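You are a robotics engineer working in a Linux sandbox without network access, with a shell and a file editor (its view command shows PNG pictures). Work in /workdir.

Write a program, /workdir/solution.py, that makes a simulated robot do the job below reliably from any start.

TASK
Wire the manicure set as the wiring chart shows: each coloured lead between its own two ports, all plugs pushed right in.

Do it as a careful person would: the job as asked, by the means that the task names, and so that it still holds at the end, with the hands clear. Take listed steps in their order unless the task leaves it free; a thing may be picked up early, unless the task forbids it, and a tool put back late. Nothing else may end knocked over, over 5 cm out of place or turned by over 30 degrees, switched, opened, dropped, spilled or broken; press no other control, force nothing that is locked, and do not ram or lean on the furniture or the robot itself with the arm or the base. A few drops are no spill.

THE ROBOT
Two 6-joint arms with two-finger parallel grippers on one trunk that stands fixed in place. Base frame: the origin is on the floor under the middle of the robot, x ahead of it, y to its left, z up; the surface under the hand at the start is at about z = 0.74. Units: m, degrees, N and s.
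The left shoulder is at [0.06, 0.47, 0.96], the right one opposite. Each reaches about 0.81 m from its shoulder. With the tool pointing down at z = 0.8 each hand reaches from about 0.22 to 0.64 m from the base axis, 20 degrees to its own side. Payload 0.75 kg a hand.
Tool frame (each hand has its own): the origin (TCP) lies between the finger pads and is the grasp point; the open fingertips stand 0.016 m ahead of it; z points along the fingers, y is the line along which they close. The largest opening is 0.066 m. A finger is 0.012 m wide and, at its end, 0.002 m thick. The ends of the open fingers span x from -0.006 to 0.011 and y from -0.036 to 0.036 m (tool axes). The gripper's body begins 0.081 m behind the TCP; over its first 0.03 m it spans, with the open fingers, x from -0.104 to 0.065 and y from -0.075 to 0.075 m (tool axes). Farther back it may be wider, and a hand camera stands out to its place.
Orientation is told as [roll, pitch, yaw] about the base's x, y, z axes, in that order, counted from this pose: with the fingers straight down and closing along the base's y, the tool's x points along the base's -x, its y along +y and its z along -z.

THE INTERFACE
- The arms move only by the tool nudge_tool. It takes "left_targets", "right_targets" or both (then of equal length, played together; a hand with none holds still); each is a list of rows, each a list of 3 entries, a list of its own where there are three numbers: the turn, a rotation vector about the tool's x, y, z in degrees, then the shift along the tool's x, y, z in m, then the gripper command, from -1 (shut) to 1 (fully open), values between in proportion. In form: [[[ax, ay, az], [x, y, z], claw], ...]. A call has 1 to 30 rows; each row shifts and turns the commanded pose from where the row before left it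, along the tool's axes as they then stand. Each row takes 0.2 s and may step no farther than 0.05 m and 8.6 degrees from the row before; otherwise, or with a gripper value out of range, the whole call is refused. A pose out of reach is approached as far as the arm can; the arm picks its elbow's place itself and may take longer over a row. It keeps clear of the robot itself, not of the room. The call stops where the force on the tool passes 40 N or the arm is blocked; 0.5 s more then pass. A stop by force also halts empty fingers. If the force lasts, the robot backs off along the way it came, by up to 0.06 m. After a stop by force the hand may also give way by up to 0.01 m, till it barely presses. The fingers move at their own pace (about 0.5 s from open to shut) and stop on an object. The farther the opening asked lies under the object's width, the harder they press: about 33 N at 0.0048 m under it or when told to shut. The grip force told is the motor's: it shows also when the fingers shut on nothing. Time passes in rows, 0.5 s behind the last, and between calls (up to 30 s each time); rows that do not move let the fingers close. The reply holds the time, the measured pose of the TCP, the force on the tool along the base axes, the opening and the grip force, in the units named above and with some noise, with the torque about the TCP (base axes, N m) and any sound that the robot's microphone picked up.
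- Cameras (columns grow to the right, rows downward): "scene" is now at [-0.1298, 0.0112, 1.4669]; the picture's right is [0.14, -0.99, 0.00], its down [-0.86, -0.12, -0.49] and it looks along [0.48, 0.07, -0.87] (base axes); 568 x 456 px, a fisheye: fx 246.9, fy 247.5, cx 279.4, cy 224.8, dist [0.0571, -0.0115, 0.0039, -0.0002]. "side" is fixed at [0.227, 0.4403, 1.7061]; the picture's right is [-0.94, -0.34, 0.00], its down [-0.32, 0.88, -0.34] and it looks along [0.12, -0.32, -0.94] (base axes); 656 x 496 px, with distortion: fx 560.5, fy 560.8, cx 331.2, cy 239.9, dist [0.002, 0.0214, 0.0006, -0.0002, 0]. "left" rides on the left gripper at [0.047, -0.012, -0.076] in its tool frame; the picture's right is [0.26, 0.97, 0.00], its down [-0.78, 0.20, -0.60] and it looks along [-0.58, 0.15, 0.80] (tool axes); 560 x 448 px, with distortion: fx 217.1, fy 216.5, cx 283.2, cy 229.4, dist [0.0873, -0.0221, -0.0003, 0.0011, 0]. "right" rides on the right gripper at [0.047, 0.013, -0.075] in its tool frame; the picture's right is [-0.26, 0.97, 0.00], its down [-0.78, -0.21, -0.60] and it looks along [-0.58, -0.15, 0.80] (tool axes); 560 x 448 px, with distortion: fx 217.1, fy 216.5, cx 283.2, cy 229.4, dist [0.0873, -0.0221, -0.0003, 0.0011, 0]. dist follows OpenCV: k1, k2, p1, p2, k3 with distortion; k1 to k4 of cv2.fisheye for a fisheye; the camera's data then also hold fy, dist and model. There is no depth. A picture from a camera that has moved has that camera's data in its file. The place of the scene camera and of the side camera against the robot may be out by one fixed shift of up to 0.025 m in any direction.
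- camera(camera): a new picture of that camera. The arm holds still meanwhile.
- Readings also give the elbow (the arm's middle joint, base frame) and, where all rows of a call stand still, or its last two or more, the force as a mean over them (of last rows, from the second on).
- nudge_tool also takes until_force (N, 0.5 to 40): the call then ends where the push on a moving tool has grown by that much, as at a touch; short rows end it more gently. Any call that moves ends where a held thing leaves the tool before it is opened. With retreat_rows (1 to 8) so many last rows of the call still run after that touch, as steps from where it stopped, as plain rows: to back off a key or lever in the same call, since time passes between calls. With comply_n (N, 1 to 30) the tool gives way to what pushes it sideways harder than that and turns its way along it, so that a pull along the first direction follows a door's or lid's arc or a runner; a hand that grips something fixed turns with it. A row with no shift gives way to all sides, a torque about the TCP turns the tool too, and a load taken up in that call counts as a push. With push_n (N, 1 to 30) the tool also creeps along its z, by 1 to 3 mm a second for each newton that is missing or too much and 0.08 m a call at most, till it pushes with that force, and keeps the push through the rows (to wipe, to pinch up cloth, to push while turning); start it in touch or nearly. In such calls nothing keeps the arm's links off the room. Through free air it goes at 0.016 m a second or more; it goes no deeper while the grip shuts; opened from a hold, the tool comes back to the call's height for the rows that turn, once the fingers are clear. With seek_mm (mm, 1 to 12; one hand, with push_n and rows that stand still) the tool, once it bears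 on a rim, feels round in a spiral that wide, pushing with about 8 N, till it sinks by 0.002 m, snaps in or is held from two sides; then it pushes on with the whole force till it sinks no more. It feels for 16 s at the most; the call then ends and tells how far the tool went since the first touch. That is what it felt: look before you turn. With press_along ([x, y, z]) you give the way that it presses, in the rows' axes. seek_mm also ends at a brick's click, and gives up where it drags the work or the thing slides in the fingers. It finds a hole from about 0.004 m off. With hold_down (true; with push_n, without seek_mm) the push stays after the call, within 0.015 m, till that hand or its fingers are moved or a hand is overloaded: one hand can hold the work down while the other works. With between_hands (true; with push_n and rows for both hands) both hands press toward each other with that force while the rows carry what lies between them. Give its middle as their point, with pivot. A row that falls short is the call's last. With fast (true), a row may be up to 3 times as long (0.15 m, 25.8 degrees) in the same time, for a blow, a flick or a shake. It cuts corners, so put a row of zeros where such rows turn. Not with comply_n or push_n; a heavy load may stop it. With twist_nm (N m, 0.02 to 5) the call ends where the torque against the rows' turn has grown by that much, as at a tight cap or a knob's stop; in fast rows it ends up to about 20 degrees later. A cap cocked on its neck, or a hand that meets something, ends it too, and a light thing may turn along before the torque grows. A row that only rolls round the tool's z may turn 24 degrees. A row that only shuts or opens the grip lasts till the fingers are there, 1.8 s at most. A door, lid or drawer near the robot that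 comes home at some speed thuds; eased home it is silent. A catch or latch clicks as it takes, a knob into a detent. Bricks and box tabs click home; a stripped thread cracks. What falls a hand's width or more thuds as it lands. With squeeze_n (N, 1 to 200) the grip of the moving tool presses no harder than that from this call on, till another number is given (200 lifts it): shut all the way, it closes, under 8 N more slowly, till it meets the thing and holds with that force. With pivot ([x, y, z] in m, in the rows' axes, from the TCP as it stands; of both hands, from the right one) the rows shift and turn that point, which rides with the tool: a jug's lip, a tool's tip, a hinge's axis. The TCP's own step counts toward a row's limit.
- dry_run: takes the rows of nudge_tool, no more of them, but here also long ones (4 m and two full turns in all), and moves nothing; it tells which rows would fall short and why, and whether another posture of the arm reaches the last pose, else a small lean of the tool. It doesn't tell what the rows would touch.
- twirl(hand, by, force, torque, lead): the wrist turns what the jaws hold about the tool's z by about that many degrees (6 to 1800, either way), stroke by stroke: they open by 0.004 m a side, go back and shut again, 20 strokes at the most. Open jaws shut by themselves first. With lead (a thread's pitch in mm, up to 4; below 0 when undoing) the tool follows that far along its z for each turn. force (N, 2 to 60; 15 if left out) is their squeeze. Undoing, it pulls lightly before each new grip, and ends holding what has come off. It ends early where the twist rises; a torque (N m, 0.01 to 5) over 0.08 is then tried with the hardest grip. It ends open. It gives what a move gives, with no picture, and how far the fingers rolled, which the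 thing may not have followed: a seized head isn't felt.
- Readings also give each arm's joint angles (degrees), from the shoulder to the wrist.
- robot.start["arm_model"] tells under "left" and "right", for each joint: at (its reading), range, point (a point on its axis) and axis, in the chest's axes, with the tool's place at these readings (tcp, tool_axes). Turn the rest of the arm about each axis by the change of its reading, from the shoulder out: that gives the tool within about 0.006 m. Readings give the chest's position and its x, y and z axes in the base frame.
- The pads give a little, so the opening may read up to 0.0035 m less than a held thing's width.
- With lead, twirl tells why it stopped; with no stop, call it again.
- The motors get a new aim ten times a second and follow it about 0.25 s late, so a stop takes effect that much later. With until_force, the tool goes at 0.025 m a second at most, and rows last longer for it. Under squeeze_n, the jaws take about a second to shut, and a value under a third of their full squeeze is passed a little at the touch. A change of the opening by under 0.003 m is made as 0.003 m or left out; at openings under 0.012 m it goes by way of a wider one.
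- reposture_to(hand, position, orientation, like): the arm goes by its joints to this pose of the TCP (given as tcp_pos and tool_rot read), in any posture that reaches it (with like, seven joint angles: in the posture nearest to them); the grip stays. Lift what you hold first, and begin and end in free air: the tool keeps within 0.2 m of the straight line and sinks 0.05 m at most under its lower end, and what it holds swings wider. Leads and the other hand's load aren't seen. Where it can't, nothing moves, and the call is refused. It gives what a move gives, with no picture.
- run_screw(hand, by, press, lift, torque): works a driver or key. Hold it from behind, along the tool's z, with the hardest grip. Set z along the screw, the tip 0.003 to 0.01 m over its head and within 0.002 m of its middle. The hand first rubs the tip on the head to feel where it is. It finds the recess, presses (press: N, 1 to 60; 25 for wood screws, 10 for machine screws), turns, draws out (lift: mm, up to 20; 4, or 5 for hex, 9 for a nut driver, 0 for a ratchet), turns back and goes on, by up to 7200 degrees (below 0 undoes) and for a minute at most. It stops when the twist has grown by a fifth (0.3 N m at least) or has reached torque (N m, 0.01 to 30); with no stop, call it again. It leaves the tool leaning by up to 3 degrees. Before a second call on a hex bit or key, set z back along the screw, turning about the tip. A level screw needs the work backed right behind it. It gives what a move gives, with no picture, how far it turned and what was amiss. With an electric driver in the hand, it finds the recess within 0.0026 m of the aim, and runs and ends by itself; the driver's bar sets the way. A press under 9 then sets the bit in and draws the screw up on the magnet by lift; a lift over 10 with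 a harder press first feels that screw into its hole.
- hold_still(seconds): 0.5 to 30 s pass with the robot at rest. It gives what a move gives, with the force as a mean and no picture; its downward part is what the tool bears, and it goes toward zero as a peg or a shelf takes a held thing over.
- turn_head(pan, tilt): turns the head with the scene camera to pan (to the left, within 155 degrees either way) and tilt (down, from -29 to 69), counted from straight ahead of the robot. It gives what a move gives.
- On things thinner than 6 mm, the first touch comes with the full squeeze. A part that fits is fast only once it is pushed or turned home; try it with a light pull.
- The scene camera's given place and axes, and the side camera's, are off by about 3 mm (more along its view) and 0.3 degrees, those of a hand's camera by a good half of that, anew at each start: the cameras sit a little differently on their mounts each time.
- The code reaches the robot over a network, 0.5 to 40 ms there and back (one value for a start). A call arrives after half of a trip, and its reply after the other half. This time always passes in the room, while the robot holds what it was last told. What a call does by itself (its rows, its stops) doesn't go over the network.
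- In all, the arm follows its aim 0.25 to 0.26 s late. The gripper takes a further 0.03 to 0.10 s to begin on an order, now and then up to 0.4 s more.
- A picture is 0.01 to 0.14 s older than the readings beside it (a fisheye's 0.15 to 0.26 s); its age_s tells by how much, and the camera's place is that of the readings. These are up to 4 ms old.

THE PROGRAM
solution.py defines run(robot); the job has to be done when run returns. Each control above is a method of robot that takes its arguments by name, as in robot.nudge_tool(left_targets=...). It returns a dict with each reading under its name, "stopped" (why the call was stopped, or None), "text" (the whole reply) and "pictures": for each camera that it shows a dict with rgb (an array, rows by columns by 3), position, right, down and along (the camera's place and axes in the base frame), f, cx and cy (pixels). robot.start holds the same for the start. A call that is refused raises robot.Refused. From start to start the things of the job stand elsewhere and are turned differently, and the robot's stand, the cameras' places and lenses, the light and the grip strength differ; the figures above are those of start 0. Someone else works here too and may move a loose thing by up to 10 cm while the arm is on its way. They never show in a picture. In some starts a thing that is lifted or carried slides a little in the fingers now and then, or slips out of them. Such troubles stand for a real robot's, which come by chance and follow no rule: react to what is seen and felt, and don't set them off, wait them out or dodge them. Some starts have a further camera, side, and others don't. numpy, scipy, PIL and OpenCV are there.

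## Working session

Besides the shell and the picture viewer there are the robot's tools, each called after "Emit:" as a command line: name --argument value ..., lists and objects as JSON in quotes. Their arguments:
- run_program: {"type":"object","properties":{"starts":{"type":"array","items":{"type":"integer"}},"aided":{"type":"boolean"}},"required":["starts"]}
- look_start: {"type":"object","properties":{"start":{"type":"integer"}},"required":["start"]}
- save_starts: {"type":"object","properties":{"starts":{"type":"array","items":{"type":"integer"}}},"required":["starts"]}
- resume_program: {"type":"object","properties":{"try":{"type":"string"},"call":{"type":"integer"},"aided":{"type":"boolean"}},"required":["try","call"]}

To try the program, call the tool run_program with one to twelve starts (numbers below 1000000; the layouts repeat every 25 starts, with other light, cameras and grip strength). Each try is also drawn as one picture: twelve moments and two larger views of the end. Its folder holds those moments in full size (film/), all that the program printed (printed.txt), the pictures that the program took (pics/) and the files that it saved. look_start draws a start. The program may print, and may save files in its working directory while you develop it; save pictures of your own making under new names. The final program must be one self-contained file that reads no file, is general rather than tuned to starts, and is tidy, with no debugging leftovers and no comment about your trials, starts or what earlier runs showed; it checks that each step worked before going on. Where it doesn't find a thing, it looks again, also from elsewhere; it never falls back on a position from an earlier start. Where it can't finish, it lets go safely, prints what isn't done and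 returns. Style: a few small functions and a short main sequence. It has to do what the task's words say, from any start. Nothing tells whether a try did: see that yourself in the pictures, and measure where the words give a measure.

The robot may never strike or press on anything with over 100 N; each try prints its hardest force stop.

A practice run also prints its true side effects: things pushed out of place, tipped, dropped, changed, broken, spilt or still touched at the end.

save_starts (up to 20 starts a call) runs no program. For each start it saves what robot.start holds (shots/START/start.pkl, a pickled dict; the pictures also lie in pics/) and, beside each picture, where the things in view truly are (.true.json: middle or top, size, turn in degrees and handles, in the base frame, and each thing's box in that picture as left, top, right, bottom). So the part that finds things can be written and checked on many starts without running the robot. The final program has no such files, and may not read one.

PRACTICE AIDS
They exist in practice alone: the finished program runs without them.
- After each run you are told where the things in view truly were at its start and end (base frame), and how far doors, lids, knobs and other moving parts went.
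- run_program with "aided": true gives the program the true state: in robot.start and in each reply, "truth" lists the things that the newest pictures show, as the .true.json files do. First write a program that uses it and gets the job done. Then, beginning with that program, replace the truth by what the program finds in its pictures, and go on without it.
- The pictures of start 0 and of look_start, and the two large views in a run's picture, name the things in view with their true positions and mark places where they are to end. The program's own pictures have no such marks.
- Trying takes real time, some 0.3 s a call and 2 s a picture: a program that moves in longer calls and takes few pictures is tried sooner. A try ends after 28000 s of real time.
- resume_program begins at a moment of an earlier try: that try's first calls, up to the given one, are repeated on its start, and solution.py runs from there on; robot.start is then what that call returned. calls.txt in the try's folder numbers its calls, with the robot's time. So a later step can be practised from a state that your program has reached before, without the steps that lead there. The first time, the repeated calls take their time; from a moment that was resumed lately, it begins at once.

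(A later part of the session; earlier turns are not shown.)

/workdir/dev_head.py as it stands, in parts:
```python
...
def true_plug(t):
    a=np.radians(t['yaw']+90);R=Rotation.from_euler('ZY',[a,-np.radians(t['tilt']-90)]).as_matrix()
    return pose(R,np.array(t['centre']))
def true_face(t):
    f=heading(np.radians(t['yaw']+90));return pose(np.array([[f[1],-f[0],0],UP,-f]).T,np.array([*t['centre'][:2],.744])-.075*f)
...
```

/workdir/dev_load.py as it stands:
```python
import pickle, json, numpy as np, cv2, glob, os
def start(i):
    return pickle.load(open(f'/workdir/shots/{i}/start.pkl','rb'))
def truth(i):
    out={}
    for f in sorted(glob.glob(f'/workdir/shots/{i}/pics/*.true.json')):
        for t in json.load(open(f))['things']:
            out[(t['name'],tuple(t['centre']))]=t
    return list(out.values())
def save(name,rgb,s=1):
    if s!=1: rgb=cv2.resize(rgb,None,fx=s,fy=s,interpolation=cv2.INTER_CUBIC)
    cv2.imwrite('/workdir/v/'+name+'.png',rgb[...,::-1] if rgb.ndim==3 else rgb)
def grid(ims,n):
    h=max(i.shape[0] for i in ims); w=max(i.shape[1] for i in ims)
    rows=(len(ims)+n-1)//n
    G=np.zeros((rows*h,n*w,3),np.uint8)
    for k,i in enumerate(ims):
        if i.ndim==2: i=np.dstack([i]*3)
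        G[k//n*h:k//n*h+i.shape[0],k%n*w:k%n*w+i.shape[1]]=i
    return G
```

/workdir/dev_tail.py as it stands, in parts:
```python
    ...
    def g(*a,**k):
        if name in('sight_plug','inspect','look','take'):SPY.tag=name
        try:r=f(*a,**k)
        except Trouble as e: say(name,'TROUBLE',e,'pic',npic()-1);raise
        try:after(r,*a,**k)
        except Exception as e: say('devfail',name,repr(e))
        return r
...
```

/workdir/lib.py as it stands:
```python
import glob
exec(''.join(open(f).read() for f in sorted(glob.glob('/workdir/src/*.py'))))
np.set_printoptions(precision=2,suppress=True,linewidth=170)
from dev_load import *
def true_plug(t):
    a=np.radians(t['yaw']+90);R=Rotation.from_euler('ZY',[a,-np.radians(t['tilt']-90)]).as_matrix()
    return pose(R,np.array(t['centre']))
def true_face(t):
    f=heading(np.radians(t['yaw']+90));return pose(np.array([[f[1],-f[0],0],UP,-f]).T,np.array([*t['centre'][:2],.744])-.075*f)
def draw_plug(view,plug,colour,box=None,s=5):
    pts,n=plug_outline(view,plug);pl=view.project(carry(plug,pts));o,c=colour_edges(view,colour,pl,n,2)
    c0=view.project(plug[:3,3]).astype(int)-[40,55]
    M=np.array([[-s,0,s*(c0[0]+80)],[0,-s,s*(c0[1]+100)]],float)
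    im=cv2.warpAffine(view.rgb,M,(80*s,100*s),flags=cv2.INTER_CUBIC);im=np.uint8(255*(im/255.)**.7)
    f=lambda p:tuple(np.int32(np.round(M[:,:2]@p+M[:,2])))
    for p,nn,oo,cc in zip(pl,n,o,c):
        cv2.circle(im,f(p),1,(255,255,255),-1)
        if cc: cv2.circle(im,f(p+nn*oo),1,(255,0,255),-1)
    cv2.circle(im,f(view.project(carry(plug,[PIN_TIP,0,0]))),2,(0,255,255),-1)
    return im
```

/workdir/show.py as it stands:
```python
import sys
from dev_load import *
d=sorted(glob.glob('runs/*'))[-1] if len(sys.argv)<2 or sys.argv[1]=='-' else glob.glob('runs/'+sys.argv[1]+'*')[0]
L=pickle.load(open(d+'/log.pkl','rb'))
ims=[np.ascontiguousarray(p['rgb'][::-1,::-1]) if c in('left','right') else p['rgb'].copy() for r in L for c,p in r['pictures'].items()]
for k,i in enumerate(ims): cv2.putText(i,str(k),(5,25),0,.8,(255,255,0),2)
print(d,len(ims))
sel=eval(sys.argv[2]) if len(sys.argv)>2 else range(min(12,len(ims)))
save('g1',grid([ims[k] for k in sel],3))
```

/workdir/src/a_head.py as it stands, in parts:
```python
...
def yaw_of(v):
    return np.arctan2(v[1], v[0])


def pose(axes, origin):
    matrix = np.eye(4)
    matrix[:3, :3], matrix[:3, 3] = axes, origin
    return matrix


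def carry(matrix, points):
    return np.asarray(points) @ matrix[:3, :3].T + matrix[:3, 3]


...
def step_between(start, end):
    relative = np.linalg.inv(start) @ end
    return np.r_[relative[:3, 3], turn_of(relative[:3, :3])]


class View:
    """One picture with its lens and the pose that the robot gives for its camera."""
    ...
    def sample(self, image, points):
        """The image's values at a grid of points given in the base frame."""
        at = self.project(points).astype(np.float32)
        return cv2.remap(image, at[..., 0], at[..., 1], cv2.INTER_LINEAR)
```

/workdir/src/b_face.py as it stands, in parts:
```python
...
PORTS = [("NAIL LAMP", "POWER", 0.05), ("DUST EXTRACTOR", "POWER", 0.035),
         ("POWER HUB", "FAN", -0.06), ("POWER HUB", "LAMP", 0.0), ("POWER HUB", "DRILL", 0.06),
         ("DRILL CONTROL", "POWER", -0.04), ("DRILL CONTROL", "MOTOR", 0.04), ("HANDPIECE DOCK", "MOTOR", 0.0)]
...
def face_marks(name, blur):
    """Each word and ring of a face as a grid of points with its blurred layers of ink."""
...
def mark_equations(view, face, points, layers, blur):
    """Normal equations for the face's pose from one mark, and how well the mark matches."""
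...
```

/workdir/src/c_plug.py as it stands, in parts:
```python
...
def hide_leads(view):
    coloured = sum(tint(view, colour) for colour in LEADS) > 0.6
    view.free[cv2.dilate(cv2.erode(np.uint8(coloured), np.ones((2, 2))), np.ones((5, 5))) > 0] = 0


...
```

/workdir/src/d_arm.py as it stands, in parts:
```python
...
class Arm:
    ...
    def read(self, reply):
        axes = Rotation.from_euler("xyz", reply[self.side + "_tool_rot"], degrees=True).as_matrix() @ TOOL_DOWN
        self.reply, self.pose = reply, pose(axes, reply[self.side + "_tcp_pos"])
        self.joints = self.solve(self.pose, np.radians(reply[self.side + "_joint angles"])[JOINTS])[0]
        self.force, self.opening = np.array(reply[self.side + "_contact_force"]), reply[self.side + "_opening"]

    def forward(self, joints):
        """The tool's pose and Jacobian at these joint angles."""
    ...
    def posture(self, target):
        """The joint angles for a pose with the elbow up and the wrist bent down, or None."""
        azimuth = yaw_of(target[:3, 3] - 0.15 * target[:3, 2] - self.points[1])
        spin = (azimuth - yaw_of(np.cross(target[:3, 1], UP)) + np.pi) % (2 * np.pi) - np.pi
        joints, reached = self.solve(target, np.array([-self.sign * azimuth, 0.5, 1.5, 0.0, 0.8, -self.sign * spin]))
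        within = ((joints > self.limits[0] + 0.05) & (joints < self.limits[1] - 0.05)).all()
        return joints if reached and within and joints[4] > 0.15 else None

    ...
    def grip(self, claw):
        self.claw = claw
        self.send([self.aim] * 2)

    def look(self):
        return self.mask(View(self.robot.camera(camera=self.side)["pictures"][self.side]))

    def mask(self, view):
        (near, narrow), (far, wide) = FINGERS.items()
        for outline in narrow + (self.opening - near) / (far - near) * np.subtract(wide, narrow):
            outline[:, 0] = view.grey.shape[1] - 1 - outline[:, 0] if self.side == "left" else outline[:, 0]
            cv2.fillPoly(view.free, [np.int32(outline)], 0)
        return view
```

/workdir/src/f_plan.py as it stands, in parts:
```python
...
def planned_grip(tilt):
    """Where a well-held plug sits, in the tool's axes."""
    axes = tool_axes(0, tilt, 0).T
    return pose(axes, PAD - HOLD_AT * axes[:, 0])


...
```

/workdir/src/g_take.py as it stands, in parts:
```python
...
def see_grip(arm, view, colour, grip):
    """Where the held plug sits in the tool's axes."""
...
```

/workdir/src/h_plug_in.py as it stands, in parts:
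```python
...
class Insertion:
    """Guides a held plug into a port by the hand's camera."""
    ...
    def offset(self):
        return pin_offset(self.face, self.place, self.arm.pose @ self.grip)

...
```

```bash
cd /workdir; cut -c1-170 runs/015_start9/dev.txt
```

```text
PORT 3 yellow call 3 pic 0
 inspect 1 left roll -20 [-22.5   8.1 -16.3] [-8.1 11.3  2.4] m0.96 a41 depth None 0.00
 sight 2 [407.8 151.2 734. ] yaw 15 pitch -2 moved [ 18.3   9.  -13. ] 0.79 (array([  7.8,  29.2, -13. ]), 2.0)
 sight 3 [411.7 145.4 740.1] yaw 16 pitch -3 moved [ 3.9 -5.7  6.1] 0.59 (array([11.7, 23.4, -6.9]), 2.0)
   ! 13 ['stopped in row 1 (left hand): the force on the tool passed its limit at 40 N (the readings are from after the ']
take TROUBLE the fingers did not close on the yellow plug pic 3
PORT 2 blue call 18 pic 4
 inspect 5 left roll -10 [-12.3   8.8 -11.2] [-6.9 11.9  2.1] m0.94 a35 depth None 0.00
 sight 6 [372.3 221.1 734.3] yaw -16 pitch -1 moved [  2.6  -1.6 -12.7] 0.81 (array([  1.3,  20.1, -12.7]), -28.0)
 sight 7 [380.1 221.3 737.7] yaw -15 pitch -2 moved [7.7 0.2 3.4] 0.68 (array([ 9.1, 20.3, -9.3]), -28.0)
   ! 27 ['stopped in row 3 (left hand): the force on the tool passed its limit at 40 N (the readings are from after the ']
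 took 8 left tilt 12 0.0126 [ 1.2 -0.1 -3.6] [ 3.4 -0.6] 0.42
  look 9 [10.7 -5.5 59.4] true [ 8.2 -4.2 58.1] 92 s0.53 m0.91 a13 g [-2.5 -0.4 15.8] 14 F17 e96 w36
  look 10 [-7.5 -8.5 34.4] true [-8.3 -8.  34.8] 90 s0.54 m0.84 a11 g [-2.4 -0.4 15.9] 14 F17 e92 w39
  look 11 [-2.8 -4.2 20.7] true [-4.1 -3.6 20.9] 91 s0.57 m0.89 a20 g [-2.7 -0.4 16. ] 13 F19 e88 w41
  look 12 [-2.1 -2.1 11.1] true [-2.9 -2.  11.9] 90 s0.58 m0.91 a23 g [-2.5 -0.3 16.2] 13 F18 e86 w43
  look 13 [-1.9 -1.7  6.2] true [-2.9 -2.   6.9] 90 s0.58 m0.92 a24 g [-2.5 -0.3 16.5] 13 F15 e84 w44
  look 14 [-1.3 -0.5  0.7] true [-2.8  0.4  1.9] 91 s0.57 m0.90 a26 g [-2.6  0.1 16.7] 13 F19 e84 w44
  push (0, 2, 4, 6) False [ 1.1 -0.3 -3.8] F27
  look 15 [ 0.3 -0.7 -4.1] true [-1.3  0.4 -3.1] 91 s0.57 m0.91 a26 g [-2.7 -0.3 16.6] 14 F27 e82 w45
   ! 54 ['heard: snap']
  push (9, 12, 15, 18, 21) True [ 1.7 -0.1 -9.7] F25
  look 16 [ 0.2 -0.5 -9.3] true [-0.6  0.4 -8. ] 91 s0.58 m0.91 a28 g [-2.1 -0.  16.3] 14 F25 e80 w45
  push (20, 24) False [  1.1  -0.5 -11.1] F35
  look 17 [  0.3  -0.8 -10.9] true [-0.4  0.  -9. ] 90 s0.57 m0.91 a29 g [-2.3 -0.  16.2] 14 F35 e79 w46
 inspect 18 left roll -10 [-13.4   8.9  -6.9] [-0.1 -0.4 -0.6] m0.90 a32 depth 9.4 0.78
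PORT 1 blue call 64 pic 19
inspect TROUBLE the dust extractor is not where it seemed to be pic 21
PORT 0 yellow call 71 pic 22
inspect TROUBLE the nail lamp is not where it seemed to be pic 24
PORT 4 red call 78 pic 25
 inspect 26 right roll 40 [-13.   24.8   5.2] [ 1.  -1.1 -0.3] m0.91 a44 depth None 0.00
 sight 27 [ 368.  -166.6  745.3] yaw 29 pitch 0 moved [  7.  -23.4  -1.7] 0.81 (array([ 1. ,  9.4, -1.7]), 30.0)
 sight 28 [ 364.6 -168.3  748.2] yaw 29 pitch 0 moved [-3.4 -1.7  2.9] 0.78 (array([-2.4,  7.7,  1.2]), 30.0)
 took 29 right tilt 12 0.0126 [-1.9  1.2  0.1] [0.2 0.5] 0.44
  look 30 [-1.7  1.7 47.1] true [ 0.   3.4 50. ] 91 s0.38 m0.92 a15 g [-0.3  0.1 11. ] 9 F18 e86 w18
  look 31 [ 1.5  0.8 34.8] true [ 4.8  3.2 38. ] 88 s0.44 m0.90 a17 g [-0.9  0.1 11.4] 8 F19 e82 w24
  look 32 [ 1.7  1.5 21.9] true [ 5.3  3.7 25.1] 87 s0.48 m0.89 a19 g [-0.9 -0.1 12.3] 6 F20 e77 w28
  look 33 [-0.4  0.1 13.2] true [ 2.8  2.3 16.1] 86 s0.46 m0.88 a21 g [-1.  -0.2 12.2] 7 F21 e74 w31
  look 34 [-0.3  0.2  6.5] true [3.8 2.7 9. ] 87 s0.46 m0.87 a25 g [-0.6 -0.2 12.2] 9 F20 e73 w30
  look 35 [-0.8 -1.3  3.7] true [2.  1.2 7. ] 88 s0.46 m0.91 a27 g [-0.4 -0.5 11.9] 9 F6 e73 w29
  look 36 [-2.2  1.9 36.2] true [ 0.   4.2 39. ] 88 s0.41 m0.90 a17 g [-0.5 -0.2 11.8] 8 F19 e81 w24
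  look 37 [ 1.5 -0.7 23.2] true [ 5.8  1.3 26.1] 86 s0.43 m0.90 a18 g [-0.5 -0.2 11.9] 8 F20 e77 w29
  look 38 [-0.  -0.3 12.5] true [ 3.4  1.7 15. ] 87 s0.47 m0.89 a21 g [-0.8 -0.3 11.9] 8 F22 e75 w29
  look 39 [ 0.4 -0.3  5.9] true [2.6 2.6 8. ] 89 s0.46 m0.91 a25 g [-0.4 -0.4 12.1] 9 F18 e74 w29
  look 40 [-1.   2.6  1.1] true [1.6 4.6 4. ] 89 s0.45 m0.91 a29 g [-0.4 -0.5 11.7] 9 F13 e74 w27
  look 41 [-2.4  1.2 23. ] true [-0.4  3.6 26. ] 89 s0.40 m0.90 a20 g [-0.5 -0.1 11.7] 9 F19 e79 w25
  look 42 [ 2.1  0.2 12.8] true [ 5.   2.2 15. ] 88 s0.43 m0.90 a21 g [-0.8 -0.2 12. ] 8 F20 e76 w28
  look 43 [ 0.2 -0.6  5.6] true [3.  1.2 8. ] 88 s0.43 m0.90 a25 g [-0.8 -0.4 12. ] 8 F23 e73 w29
  look 44 [-1.7  0.1  1.7] true [2.  3.2 4. ] 88 s0.45 m0.89 a27 g [-0.4 -0.6 12.3] 9 F21 e72 w30
  look 45 [-1.1  1.5 24.1] true [ 0.6  3.6 27. ] 89 s0.43 m0.90 a20 g [-0.5 -0.4 11.7] 8 F20 e79 w25
  look 46 [ 0.7 -0.5 12.2] true [ 3.4  1.2 14. ] 88 s0.42 m0.90 a22 g [-0.5 -0.6 11.5] 9 F20 e75 w28
  look 47 [-2.5 -0.7  4. ] true [0.6 1.2 6. ] 88 s0.46 m0.89 a26 g [-0.9 -0.2 13. ] 11 F19 e74 w27
  look 48 [-1.4 -3.9  4.7] true [ 0.2 -1.4  7. ] 89 s0.44 m0.90 a26 g [-1.1 -0.6 12.6] 11 F23 e75 w25
PORT 5 red call 138 pic 49
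 inspect 50 right roll 20 [-11.8   0.7   4.6] [ 2.  -0.4 -1.4] m0.94 a19 depth None 0.00
 sight 51 [ 411.9 -221.2  743.9] yaw -60 pitch 0 moved [ 3.8  0.1 -3.1] 0.81 (array([ 1.9,  7.8, -3.1]), -60.0)
 sight 52 [ 409.3 -221.8  744.4] yaw -60 pitch -0 moved [-2.6 -0.6  0.6] 0.78 (array([-0.7,  7.2, -2.6]), -60.0)
 took 53 right tilt 18 0.0126 [ 0.9 -0.3 -0.1] [2.9 0.3] 0.51
  look 54 [-0.9  1.5 49.8] true [-1.   1.4 50. ] 91 s0.44 m0.97 a10 g [-0.6  0.1 11. ] 20 F17 e98 w16
  look 55 [-2.1  1.2 34.7] true [-2.4  1.  36. ] 90 s0.52 m0.97 a9 g [-1.   0.1 11.4] 19 F18 e95 w18
  look 56 [-0.4  1.5 22.4] true [-0.4  2.  24. ] 90 s0.52 m0.97 a7 g [-0.9  0.1 11.3] 19 F14 e92 w20
  look 57 [ 0.1  0.  11.6] true [ 0.6  1.  13. ] 90 s0.50 m0.96 a6 g [-1.2  0.1 11.4] 19 F19 e90 w21
  look 58 [0.1 1.1 7.4] true [0.6 2.  8. ] 90 s0.53 m0.96 a6 g [-1.2 -0.  11.8] 20 F19 e89 w22
  look 59 [-1.4  1.   2.5] true [-1.  1.  2.] 90 s0.47 m0.95 a5 g [-1.1  0.1 11.4] 19 F17 e87 w23
  look 60 [-1.2  0.8 34.6] true [-1.   1.6 36. ] 89 s0.50 m0.97 a9 g [-1.1 -0.  11.9] 20 F17 e94 w19
  look 61 [-1.2  0.5 24. ] true [-1.4  1.  25. ] 90 s0.47 m0.98 a8 g [-1.1 -0.1 11.4] 19 F17 e92 w20
  look 62 [-1.1  1.3 12.8] true [-1.  2. 14.] 90 s0.50 m0.97 a7 g [-0.8  0.  11.1] 20 F19 e90 w21
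  look 63 [-1.1 -1.   7.4] true [-1.  0.  8.] 90 s0.49 m0.96 a6 g [-0.6  0.  11. ] 20 F18 e89 w22
  look 64 [0.2 0.7 2.5] true [0.2 0.4 2. ] 91 s0.52 m0.85 a6 g [-0.6 -0.1 11.2] 19 F20 e87 w23
  push (0, 2, 4, 6) False [ 0.   0.4 -2.2] F28
  look 65 [-0.   0.1 -2.7] true [-0.  0. -3.] 90 s0.53 m0.81 a6 g [-0.7 -0.1 11.3] 20 F28 e86 w24
   ! 185 ['heard: snap']
  push (9, 12, 15, 18, 21) True [ -0.3   0.7 -10.5] F34
  look 66 [ -0.4  -0.7 -11. ] true [ -0.    0.2 -10. ] 88 s0.52 m0.85 a9 g [-0.4 -0.  11.7] 22 F34 e85 w24
 inspect 67 right roll 20 [0.9 3.4 2.3] [ 0.3  0.6 -0.5] m0.90 a16 depth 11.0 0.77
PORT 7 green call 192 pic 68
 inspect 69 right roll 0 [-11.6   3.3   3.7] [ 1.6  3.2 -1.7] m0.91 a22 depth None 0.00
 sight 70 [474.4 -51.2 747.3] yaw 18 pitch 1 moved [-0.  -2.5  0.3] 0.80 (array([ 0.4, 10.8,  0.3]), 18.0)
 sight 71 [471.8 -53.5 747.8] yaw 18 pitch 2 moved [-2.6 -2.3  0.5] 0.77 (array([-2.2,  8.5,  0.8]), 18.0)
 took 72 right tilt 18 0.0126 [-4.4  1.   1. ] [-0.4 -0.3] 0.53
  look 73 [-3.2 -1.6 46.9] true [-2.6 -0.4 47.1] 89 s0.57 m0.96 a13 g [2.5 0.6 9.5] 19 F15 e114 w24
  look 74 [-2.1 -0.5 36. ] true [-1.7  0.6 36.1] 89 s0.57 m0.97 a10 g [2.5 0.2 9.5] 19 F15 e112 w25
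  look 75 [-0.3  0.6 22.1] true [ 0.1  1.  22.2] 90 s0.57 m0.97 a8 g [2.6 0.7 9. ] 19 F14 e109 w26
  look 76 [-1.4 -0.7 13.3] true [-0.5 -0.4 14.1] 89 s0.57 m0.96 a7 g [3.  0.5 9.2] 18 F15 e107 w26
  look 77 [-1.2 -0.4  5.9] true [-0.2  0.6  8.1] 89 s0.58 m0.96 a6 g [2.5 0.5 9.5] 19 F15 e106 w28
  look 78 [ 0.3 -0.5  3.6] true [ 0.6 -0.4  4.2] 89 s0.57 m0.96 a5 g [2.6 0.8 9.4] 19 F15 e105 w28
  push (0, 2, 4, 6) False [-0.1  0.6 -5.4] F27
  look 79 [-0.2  0.3 -4.6] true [ 0.  -0.3 -3.8] 87 s0.54 m0.91 a6 g [2.8 0.4 9.4] 20 F27 e103 w29
   ! 226 ['heard: snap']
  push (9, 12, 15, 18, 21) True [ -3.4   0.2 -17.3] F38
  look 80 [ -3.4  -0.1 -17. ] true [ 0.5 -0.4 -9.9] 89 s0.55 m0.00 a9 g [3.1 0.5 9.4] 21 F38 e101 w28
 inspect 81 right roll 0 [9.1 5.7 2.5] [ 0.8 -2.3  0.1] m0.80 a16 depth 11.0 0.76
PORT 6 green call 234 pic 82
 inspect 83 right roll 10 [-11.1   0.5   6.3] [ 2.  -0.6 -1.7] m0.92 a26 depth None 0.00
 sight 84 [425.   21.2 746.4] yaw 67 pitch 1 moved [ 0.1 -1.3 -0.6] 0.79 (array([ 0. , 10.2, -0.6]), 67.0)
 sight 85 [422.2  17.7 748.8] yaw 67 pitch 0 moved [-2.8 -3.5  2.4] 0.75 (array([-2.8,  6.7,  1.8]), 67.0)
 took 86 right tilt 18 0.0126 [-2.1  1.9 -0. ] [-1.5  0.3] 0.46
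  look 87 [-1.   0.9 50.4] true [-1.2  0.4 51. ] 91 s0.59 m0.96 a10 g [ 0.8  0.3 10.8] 15 F16 e103 w24
  look 88 [-0.8  1.7 35.2] true [-0.6  2.  36. ] 90 s0.57 m0.98 a9 g [ 1.   0.2 11.5] 15 F17 e99 w29
  look 89 [-1.   1.  22.9] true [-1.2  1.  24. ] 90 s0.59 m0.96 a10 g [ 0.8  0.1 11.4] 15 F17 e96 w30
  look 90 [-1.5  0.2 13.5] true [-1.6  0.  14. ] 90 s0.57 m0.92 a12 g [ 0.6  0.2 11.4] 14 F17 e94 w30
  look 91 [-0.6  0.6  6.8] true [-0.   0.6  7. ] 89 s0.58 m0.86 a14 g [ 1.2  0.2 11.2] 15 F18 e92 w32
  look 92 [-1.8  1.6  1.6] true [-1.6  1.4  2. ] 91 s0.56 m0.89 a16 g [ 0.9  0.6 10.9] 16 F14 e92 w31
  look 93 [-1.8  0.9 36.8] true [-2.  1. 37.] 90 s0.60 m0.98 a10 g [ 0.8 -0.1 12.1] 15 F16 e100 w27
  look 94 [ 0.3  1.2 21.4] true [ 0.4  1.  22. ] 90 s0.57 m0.96 a10 g [ 0.4  0.1 12.3] 14 F17 e97 w29
  look 95 [-0.1 -0.1 12.6] true [-0.  0. 13.] 90 s0.57 m0.92 a12 g [ 0.8 -0.1 12.5] 15 F18 e94 w31
  look 96 [ 0.4 -0.2  7.4] true [-0.  0.  8.] 90 s0.59 m0.86 a14 g [ 0.4  0.  12.4] 15 F17 e93 w31
  look 97 [-0.5  1.4  1.1] true [-0.   2.4  2. ] 91 s0.57 m0.88 a16 g [ 0.5  0.3 12.2] 15 F18 e92 w32
  push (0, 2, 4, 6) False [-0.1 -0.9 -4.2] F29
  look 98 [-0.1  0.1 -3. ] true [-0.  0. -3.] 90 s0.58 m0.89 a18 g [ 0.9  0.4 11.6] 16 F29 e90 w33
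   ! 279 ['heard: snap']
   ! 280 ['stopped in row 1 (right hand): the force on the tool passed its limit at 40 N (the readings are from after the']
  push (9, 12, 15, 18, 21) True [ -0.3  -0.6 -10.5] F12
  look 99 [ -0.2  -0.3 -10.2] true [  0.4   0.4 -10. ] 91 s0.59 m0.89 a19 g [ 1.8  0.3 11.6] 15 F12 e88 w34
 inspect 100 right roll 10 [0.3 3.1 2.7] [ 0.2  0.2 -0.4] m0.90 a21 depth 10.5 0.79
```

```bash
cd /workdir; cat > rep.py <<'E'
from lib import *
import sys
def load(run):
    d=sorted(glob.glob('/workdir/runs/'+run+'*'))[-1];L=pickle.load(open(d+'/log.pkl','rb'))
    return d,L,[r for r in L if 'call' not in r]
def hand(d,r):
    class R: start=start(int(d.split('start')[-1])%25)
    side=list(r['pictures'])[0];A=Arm(R,side);A.read(r);return A,A.mask(View(r['pictures'][side]))
E
cat > t7.py <<'E'
from rep import *
d,L,P=load('015');ims=[]
for k,c in((14,'blue'),(30,'red'),(44,'red'),(59,'red')):
    A,v=hand(d,P[k]);g=see_grip(A,v,c,planned_grip(.21 if k<50 else .31));ims.append(draw_plug(v,A.pose@g,c))
save('g2',grid(ims,4))
E
python t7.py; python show.py 015 "[1,3,14,20,23,44]"; python -c "
from dev_load import *
a=cv2.imread('v/g1.png');b=cv2.imread('v/g2.png');a=cv2.resize(a,None,fx=1600/1680,fy=1600/1680);cv2.imwrite('v/g1.png',np.vstack([a,b]))"
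```

```text
runs/015_start9 101
```

View /workdir/v/g1.png

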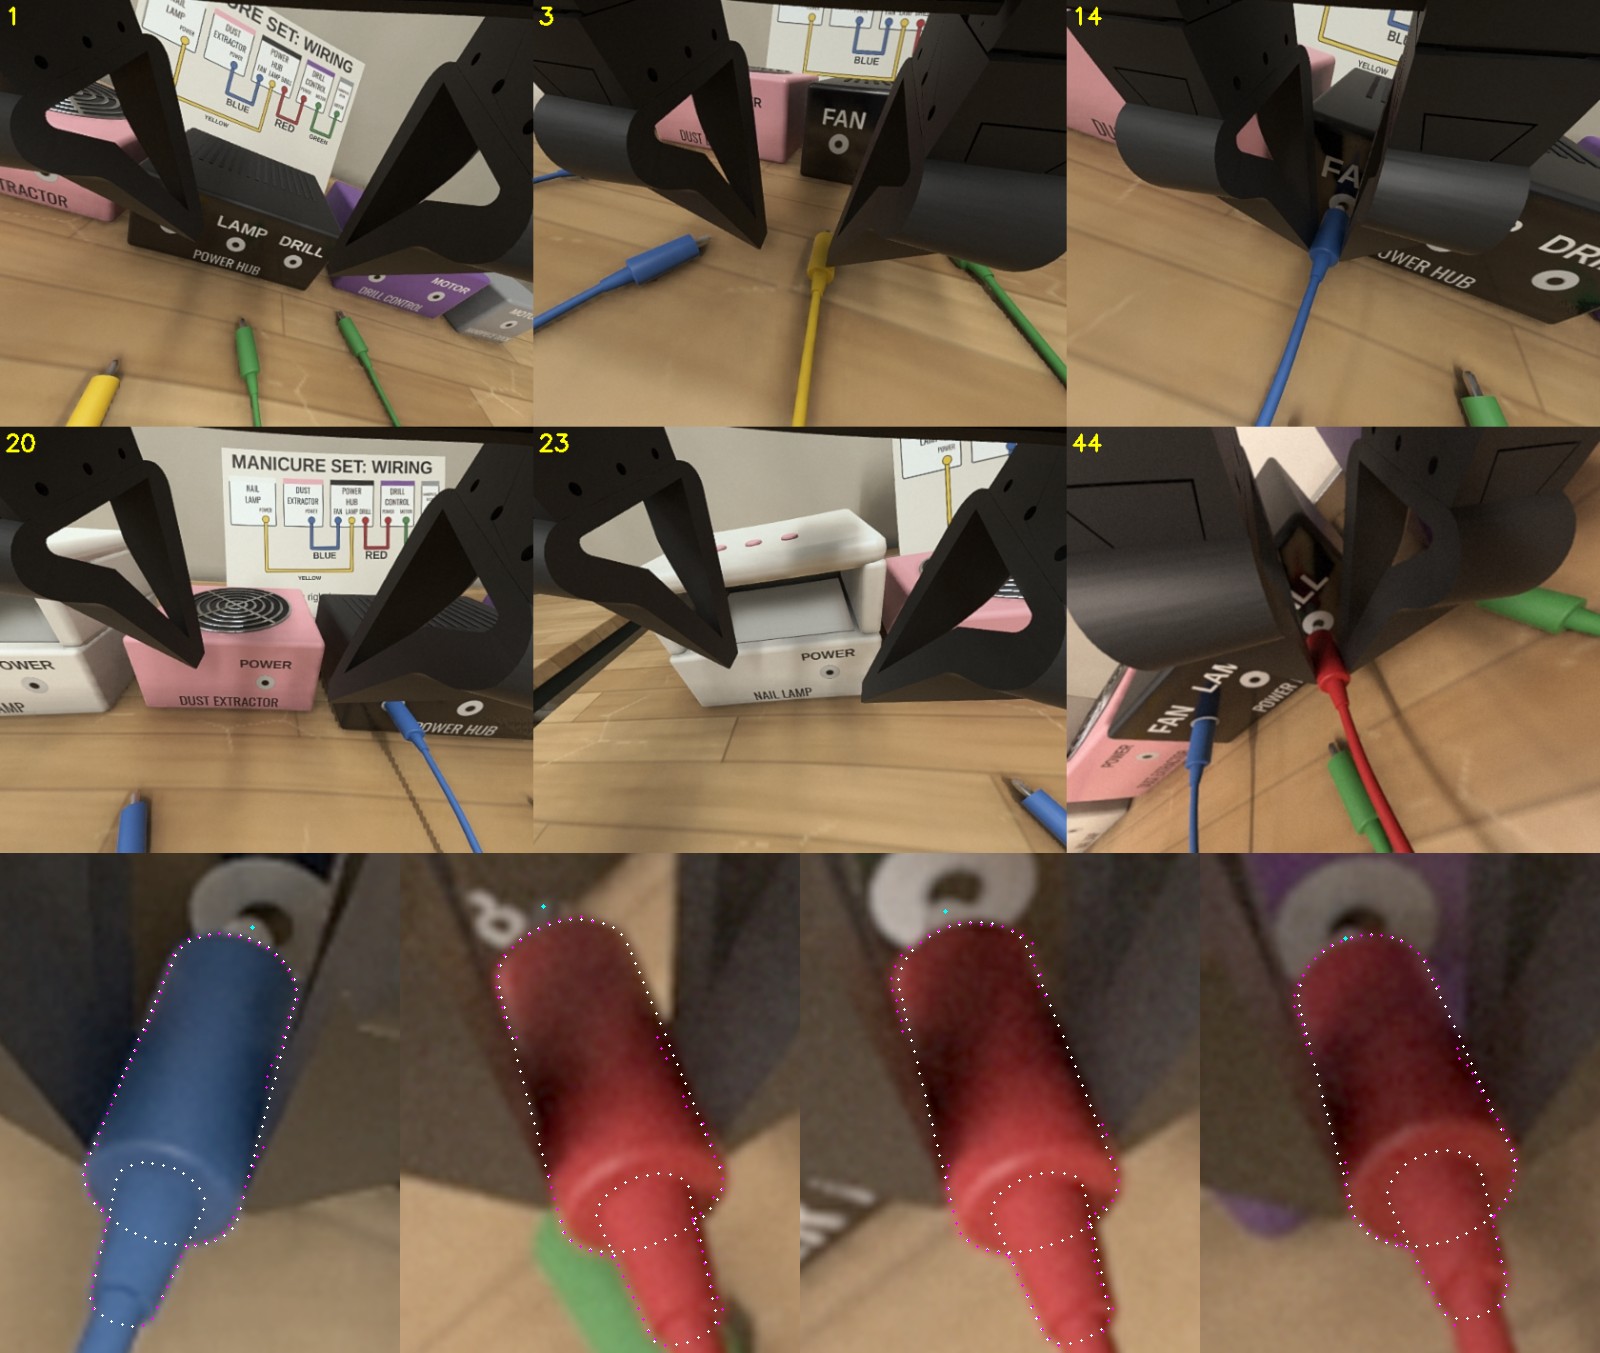

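```bash
cd /workdir; cat > t7.py <<'E'
from rep import *
d,L,P=load('015')
for k in(0,4,19,25,26,44,49):print(k,[(t['centre'],t['yaw'],t['tilt']) for t in P[k]['truth'] if t['name']=='power hub'])
hub=true_face([t for t in P[25]['truth'] if t['name']=='power hub'][0])
for k in(30,34,44):
    A,v=hand(d,P[k]);I=Insertion(A,'red',PORTS[4],hub,planned_grip(.21),0);A.look=lambda:hand(d,P[k])[1]
    I.look(.02);I.look(.02);I.look()
    t=min([t for t in P[k]['truth'] if t['name']=='red plug'],key=lambda t:np.linalg.norm(t['centre']-A.pose[:3,3]))
    print(k,I.offset()*1e3,'face err',(I.face-hub)[:3,3]*1e3,np.degrees(step_between(hub,I.face)[3:]),'plug err',((A.pose@I.grip)[:3,3]-t['centre'])*1e3,t['yaw']+90,np.degrees(yaw_of((A.pose@I.grip)[:3,0])))
    v=A.look();hide_leads(v);print([(round(p[2],2),p[3]) if p else None for p in [mark_equations(v,I.face,*m,.8) for m in face_marks('POWER HUB',.8)]])
u,w=np.meshgrid(np.arange(-.1,.1,.0002),np.arange(.075,-.005,-.0002));im=v.sample(v.rgb,carry(I.face,np.dstack([u,w,0*u])));im=np.uint8(255*(im/255.)**.6)
for pts,ly in face_marks('POWER HUB',.8):
    for l in ly:
        for c in cv2.findContours(np.uint8(np.abs(l)>.5),cv2.RETR_LIST,cv2.CHAIN_APPROX_NONE)[0]:
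            for x,y in c[:,0]:p=pts[y,x];im[int((.075-p[1])/.0002),int((p[0]+.1)/.0002)]=(0,255,0)
save('g1',im,1.3)
E
python t7.py
```

```text
0 []
4 []
19 []
25 []
26 [([0.586, 0.074, 0.783], -90.0, 0)]
44 [([0.586, 0.074, 0.783], -90.0, 0)]
49 []Traceback (most recent call last):
  File "/workdir/t7.py", line 4, in <module>
    hub=true_face([t for t in P[25]['truth'] if t['name']=='power hub'][0])
                  ~~~~~~~~~~~~~~~~~~~~~~~~~~~~~~~~~~~~~~~~~~~~~~~~~~~~~^^^
IndexError: list index out of range
```

View /workdir/v/g1.png

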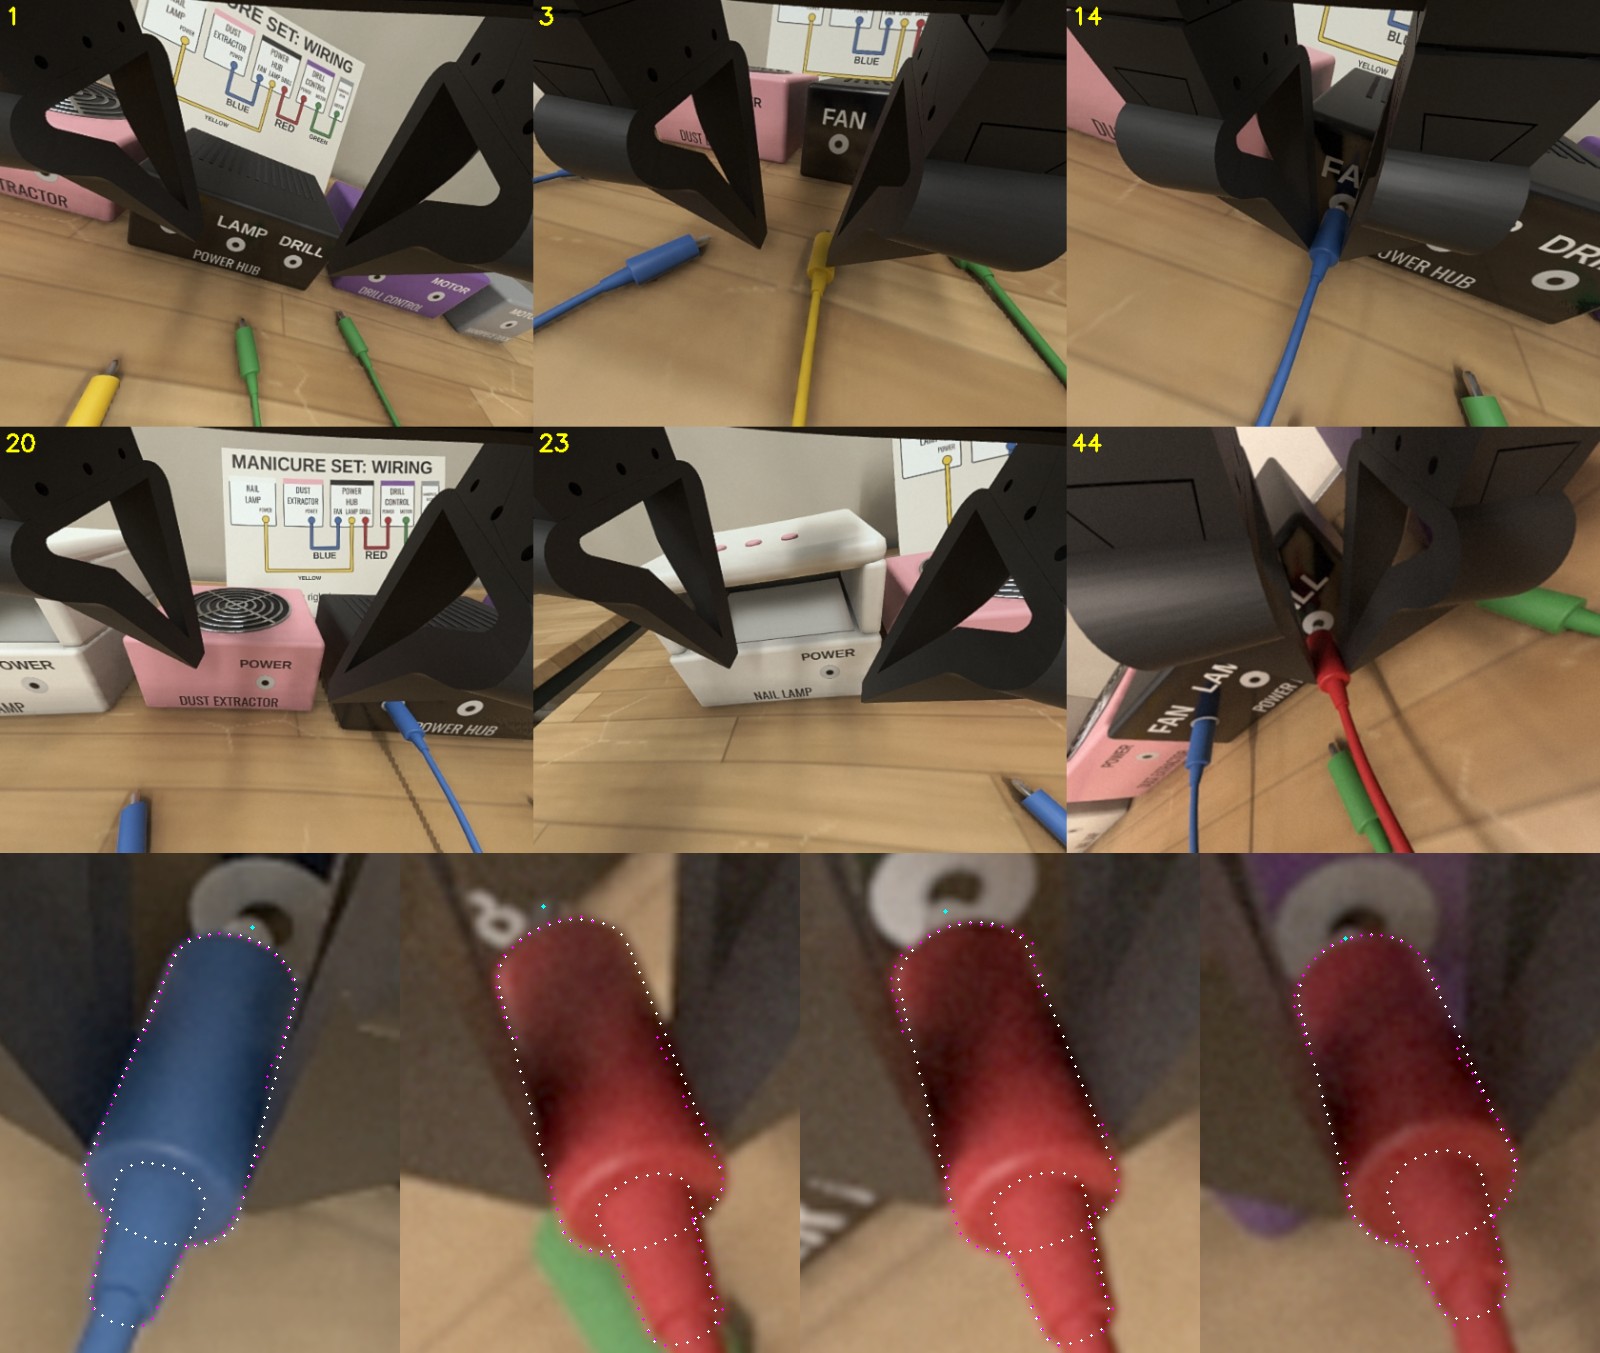

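```bash
cd /workdir; sed -i "s/P\[25\]\['truth'\]/P[26]['truth']/; /^for k in(0,4,19/d; s/im,1.3/im,1/" t7.py; python t7.py
```

```text
30 [-1.58  1.98 47.07] face err [-1.61 -4.03  4.8 ] [ 0.38 -1.35  0.18] plug err [-0.12  0.32  1.27] 0.0 -3.632930822000495
[(np.float64(0.88), np.int64(1612)), None, (np.float64(0.98), np.int64(1265)), None, (np.float64(0.72), np.int64(907)), None, (np.float64(0.99), np.int64(2076))]
34 [-0.24  0.18  6.74] face err [-0.05 -1.37  3.57] [ 1.1  -1.15 -0.17] plug err [0.33 2.05 0.13] -2.0 -0.3106460021464934
[(np.float64(0.9), np.int64(2683)), (np.float64(0.96), np.int64(944)), (np.float64(0.96), np.int64(1077)), (np.float64(0.85), np.int64(2293)), (np.float64(0.48), np.int64(1123)), (np.float64(0.99), np.int64(643)), (np.float64(0.96), np.int64(1525))]
44 [-1.78  0.15  1.82] face err [ 0.01 -1.52  3.51] [ 1.22 -1.22 -0.09] plug err [ 0.19  2.14 -0.36] 0.0 0.3031500818743004
[(np.float64(0.9), np.int64(2682)), (np.float64(0.95), np.int64(1177)), (np.float64(0.96), np.int64(1142)), (np.float64(0.87), np.int64(2635)), (np.float64(0.56), np.int64(1132)), (np.float64(0.99), np.int64(1080)), (np.float64(0.94), np.int64(1310))]
```

View /workdir/v/g1.png

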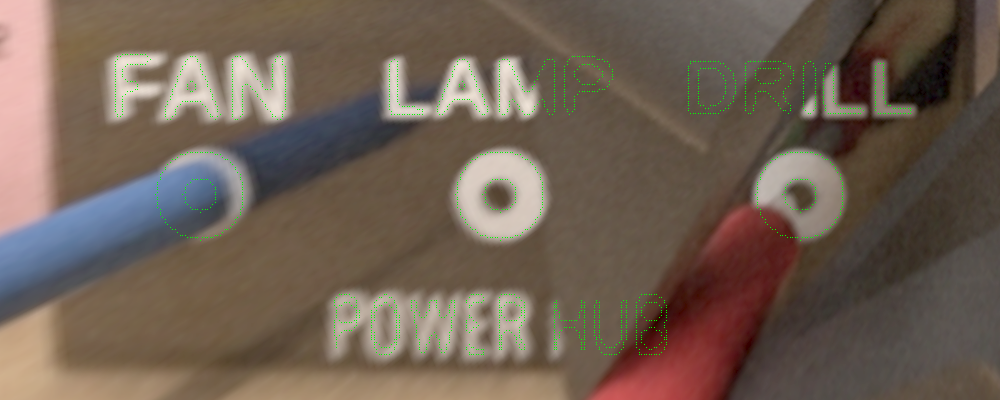

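```bash
cd /workdir; cat > t7.py <<'E'
from rep import *
d,L,P=load('015');ims=[]
hub=true_face([t for t in P[26]['truth'] if t['name']=='power hub'][0])
for k in(34,44):
    A,v=hand(d,P[k]);I=Insertion(A,'red',PORTS[4],hub,planned_grip(.21),0);A.look=lambda:hand(d,P[k])[1]
    I.look(.02);I.look(.02);I.look();I.look()
    t=min([t for t in P[k]['truth'] if t['name']=='red plug'],key=lambda t:np.linalg.norm(t['centre']-A.pose[:3,3]))
    Q=I.face@np.linalg.inv(hub)@true_plug(t);g=np.linalg.inv(A.pose)@Q
    print(g[:3,3]*1e3,g[:3,0],I.grip[:3,3]*1e3,I.grip[:3,0],t)
    ims+=[draw_plug(v,Q,'red'),draw_plug(v,A.pose@I.grip,'red')]
save('g1',grid(ims,4))
E
python t7.py
```

```text
[ 1.42 -0.7   7.63] [-0.99 -0.04  0.14] [-0.34 -0.15 11.73] [-0.98 -0.    0.17] {'name': 'red plug', 'centre': [0.478, 0.011, 0.784], 'size': [0.014, 0.014, 0.048], 'yaw': -92.0, 'tilt': 87, 'foot_top_z': [0.773, 0.795]}
[ 1.28 -0.81  7.36] [-0.99 -0.03  0.16] [-0.33 -0.52 12.18] [-0.99 -0.    0.17] {'name': 'red plug', 'centre': [0.483, 0.012, 0.784], 'size': [0.014, 0.014, 0.048], 'yaw': -90.0, 'tilt': 88, 'foot_top_z': [0.773, 0.794]}
```

View /workdir/v/g1.png

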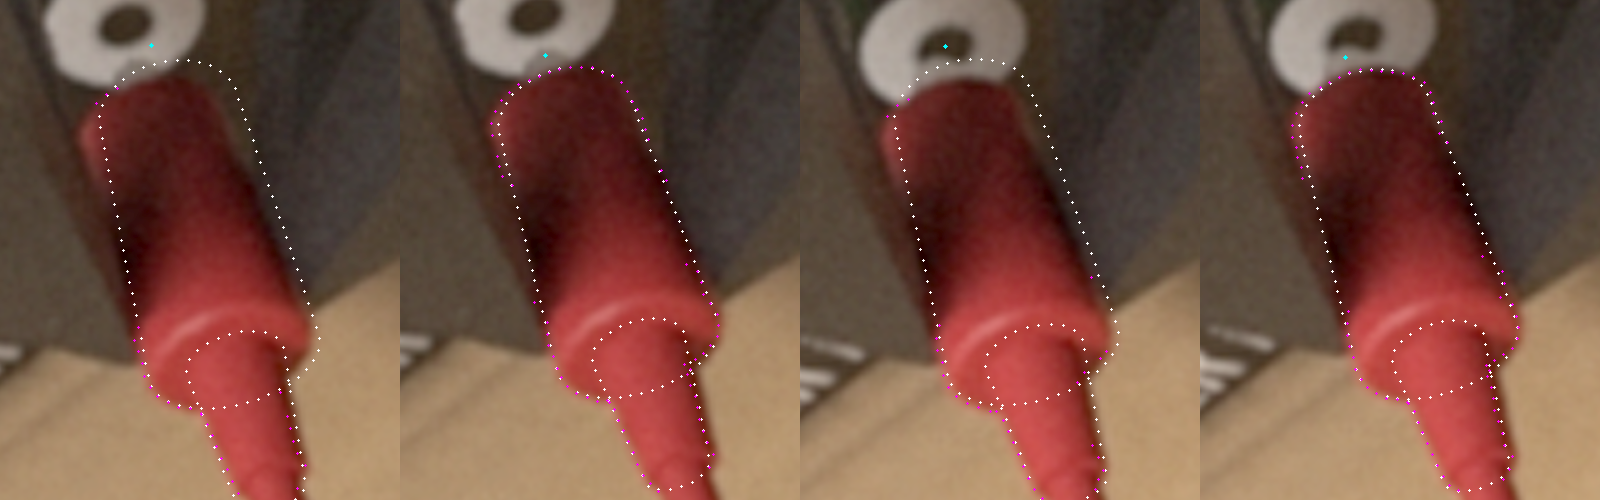

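```bash
cd /workdir; cat > t7.py <<'E'
from rep import *
V=pickle.load(open('views5.pkl','rb'));G={}
for name,vs in V.items():
    for d in vs:
        if d['match']>.88:G.setdefault((d['run'],d['h']),[]).append(d)
class R: start=start(9)
for key,vs in sorted(G.items()):
    A=Arm(R,key[1]);p=R.start['pictures'][key[1]];mount=np.linalg.inv(A.pose)@View(p).pose;obs=[]
    for d in vs:
        tool=View(d['p']).pose@np.linalg.inv(mount);q=A.posture(tool)
        if q is None:continue
        T=true_face(dict(centre=d['c'],yaw=d['yaw']));obs.append((q,np.linalg.inv(tool)@d['F'],T))
    def res(b):return np.array([step_between(T,A.forward(q+b)[0]@F) for q,F,T in obs])/np.r_[[.001]*3,[.01745]*3]
    r=least_squares(lambda b:np.r_[(res(b)/[2,2,2,1,1,1]).ravel(),b/.05],np.zeros(6))
    print(key,len(obs),'bias',np.degrees(r.x),'before',np.sqrt((res(0*r.x)**2).mean(0)),'after',np.sqrt((res(r.x)**2).mean(0)))
E
python t7.py
```

```text
('runs/006_start0', 'left') 14 bias [-0.41 -1.4   2.54  1.65 -4.2  -0.68] before [5.75 4.99 1.73 2.35 0.95 1.51] after [2.43 0.78 0.94 0.5  0.39 0.41]
('runs/006_start0', 'right') 13 bias [ 0.25  0.43 -0.44 -0.74 -1.26  0.58] before [6.77 0.73 4.65 1.4  0.54 0.77] after [0.74 0.32 0.5  0.79 0.44 0.25]
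('runs/006_start14', 'left') 9 bias [ 0.41  0.46 -0.33 -1.1   0.43 -2.61] before [4.74 2.94 1.84 0.7  3.93 1.06] after [0.26 0.37 0.53 0.33 0.36 0.08]
('runs/006_start14', 'right') 16 bias [-1.12 -0.5   0.38  2.84  0.11 -1.76] before [4.12 1.52 1.84 1.73 1.03 1.32] after [0.32 0.36 0.74 0.75 0.31 0.2 ]
('runs/006_start7', 'left') 9 bias [-0.67 -0.36  0.9   1.38 -1.34  0.43] before [4.94 1.14 1.57 1.22 2.19 0.63] after [0.56 0.41 0.39 0.57 0.26 0.21]
('runs/006_start7', 'right') 8 bias [-0.19 -1.53  3.47  0.72 -4.75  1.91] before [1.31 2.15 2.34 1.91 1.74 2.92] after [0.41 0.42 1.2  0.45 0.39 0.34]
('runs/007_start0', 'left') 15 bias [ 0.22 -1.03  1.81  1.47 -3.15 -0.33] before [8.59 3.06 4.35 0.59 0.44 2.7 ] after [0.47 0.29 0.81 0.21 0.18 0.09]
('runs/007_start0', 'right') 7 bias [ 0.31  0.76 -1.12 -1.11 -1.07  0.86] before [6.61 1.99 4.1  1.5  0.33 0.89] after [0.56 0.26 0.74 0.16 0.19 0.1 ]
('runs/007_start14', 'left') 19 bias [ 0.31  0.47 -0.42 -1.23  0.47 -2.6 ] before [2.49 2.13 2.44 0.6  3.58 1.51] after [0.4  0.35 0.71 0.33 0.25 0.23]
('runs/007_start14', 'right') 3 bias [-0.96 -0.32  0.29  2.45 -0.1  -0.72] before [2.09 1.24 2.05 1.76 0.67 1.38] after [0.29 0.37 0.87 0.18 0.11 0.14]
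('runs/007_start7', 'left') 19 bias [-0.04 -0.29  0.78  0.24 -1.17  2.58] before [1.56 1.17 1.88 0.48 2.5  1.17] after [0.31 0.58 0.52 0.17 0.18 0.13]
('runs/007_start7', 'right') 9 bias [-0.39 -1.11  2.12  2.42 -2.4   0.96] before [3.63 2.74 3.32 0.41 1.73 3.16] after [1.01 0.61 1.07 0.47 0.54 0.38]
```

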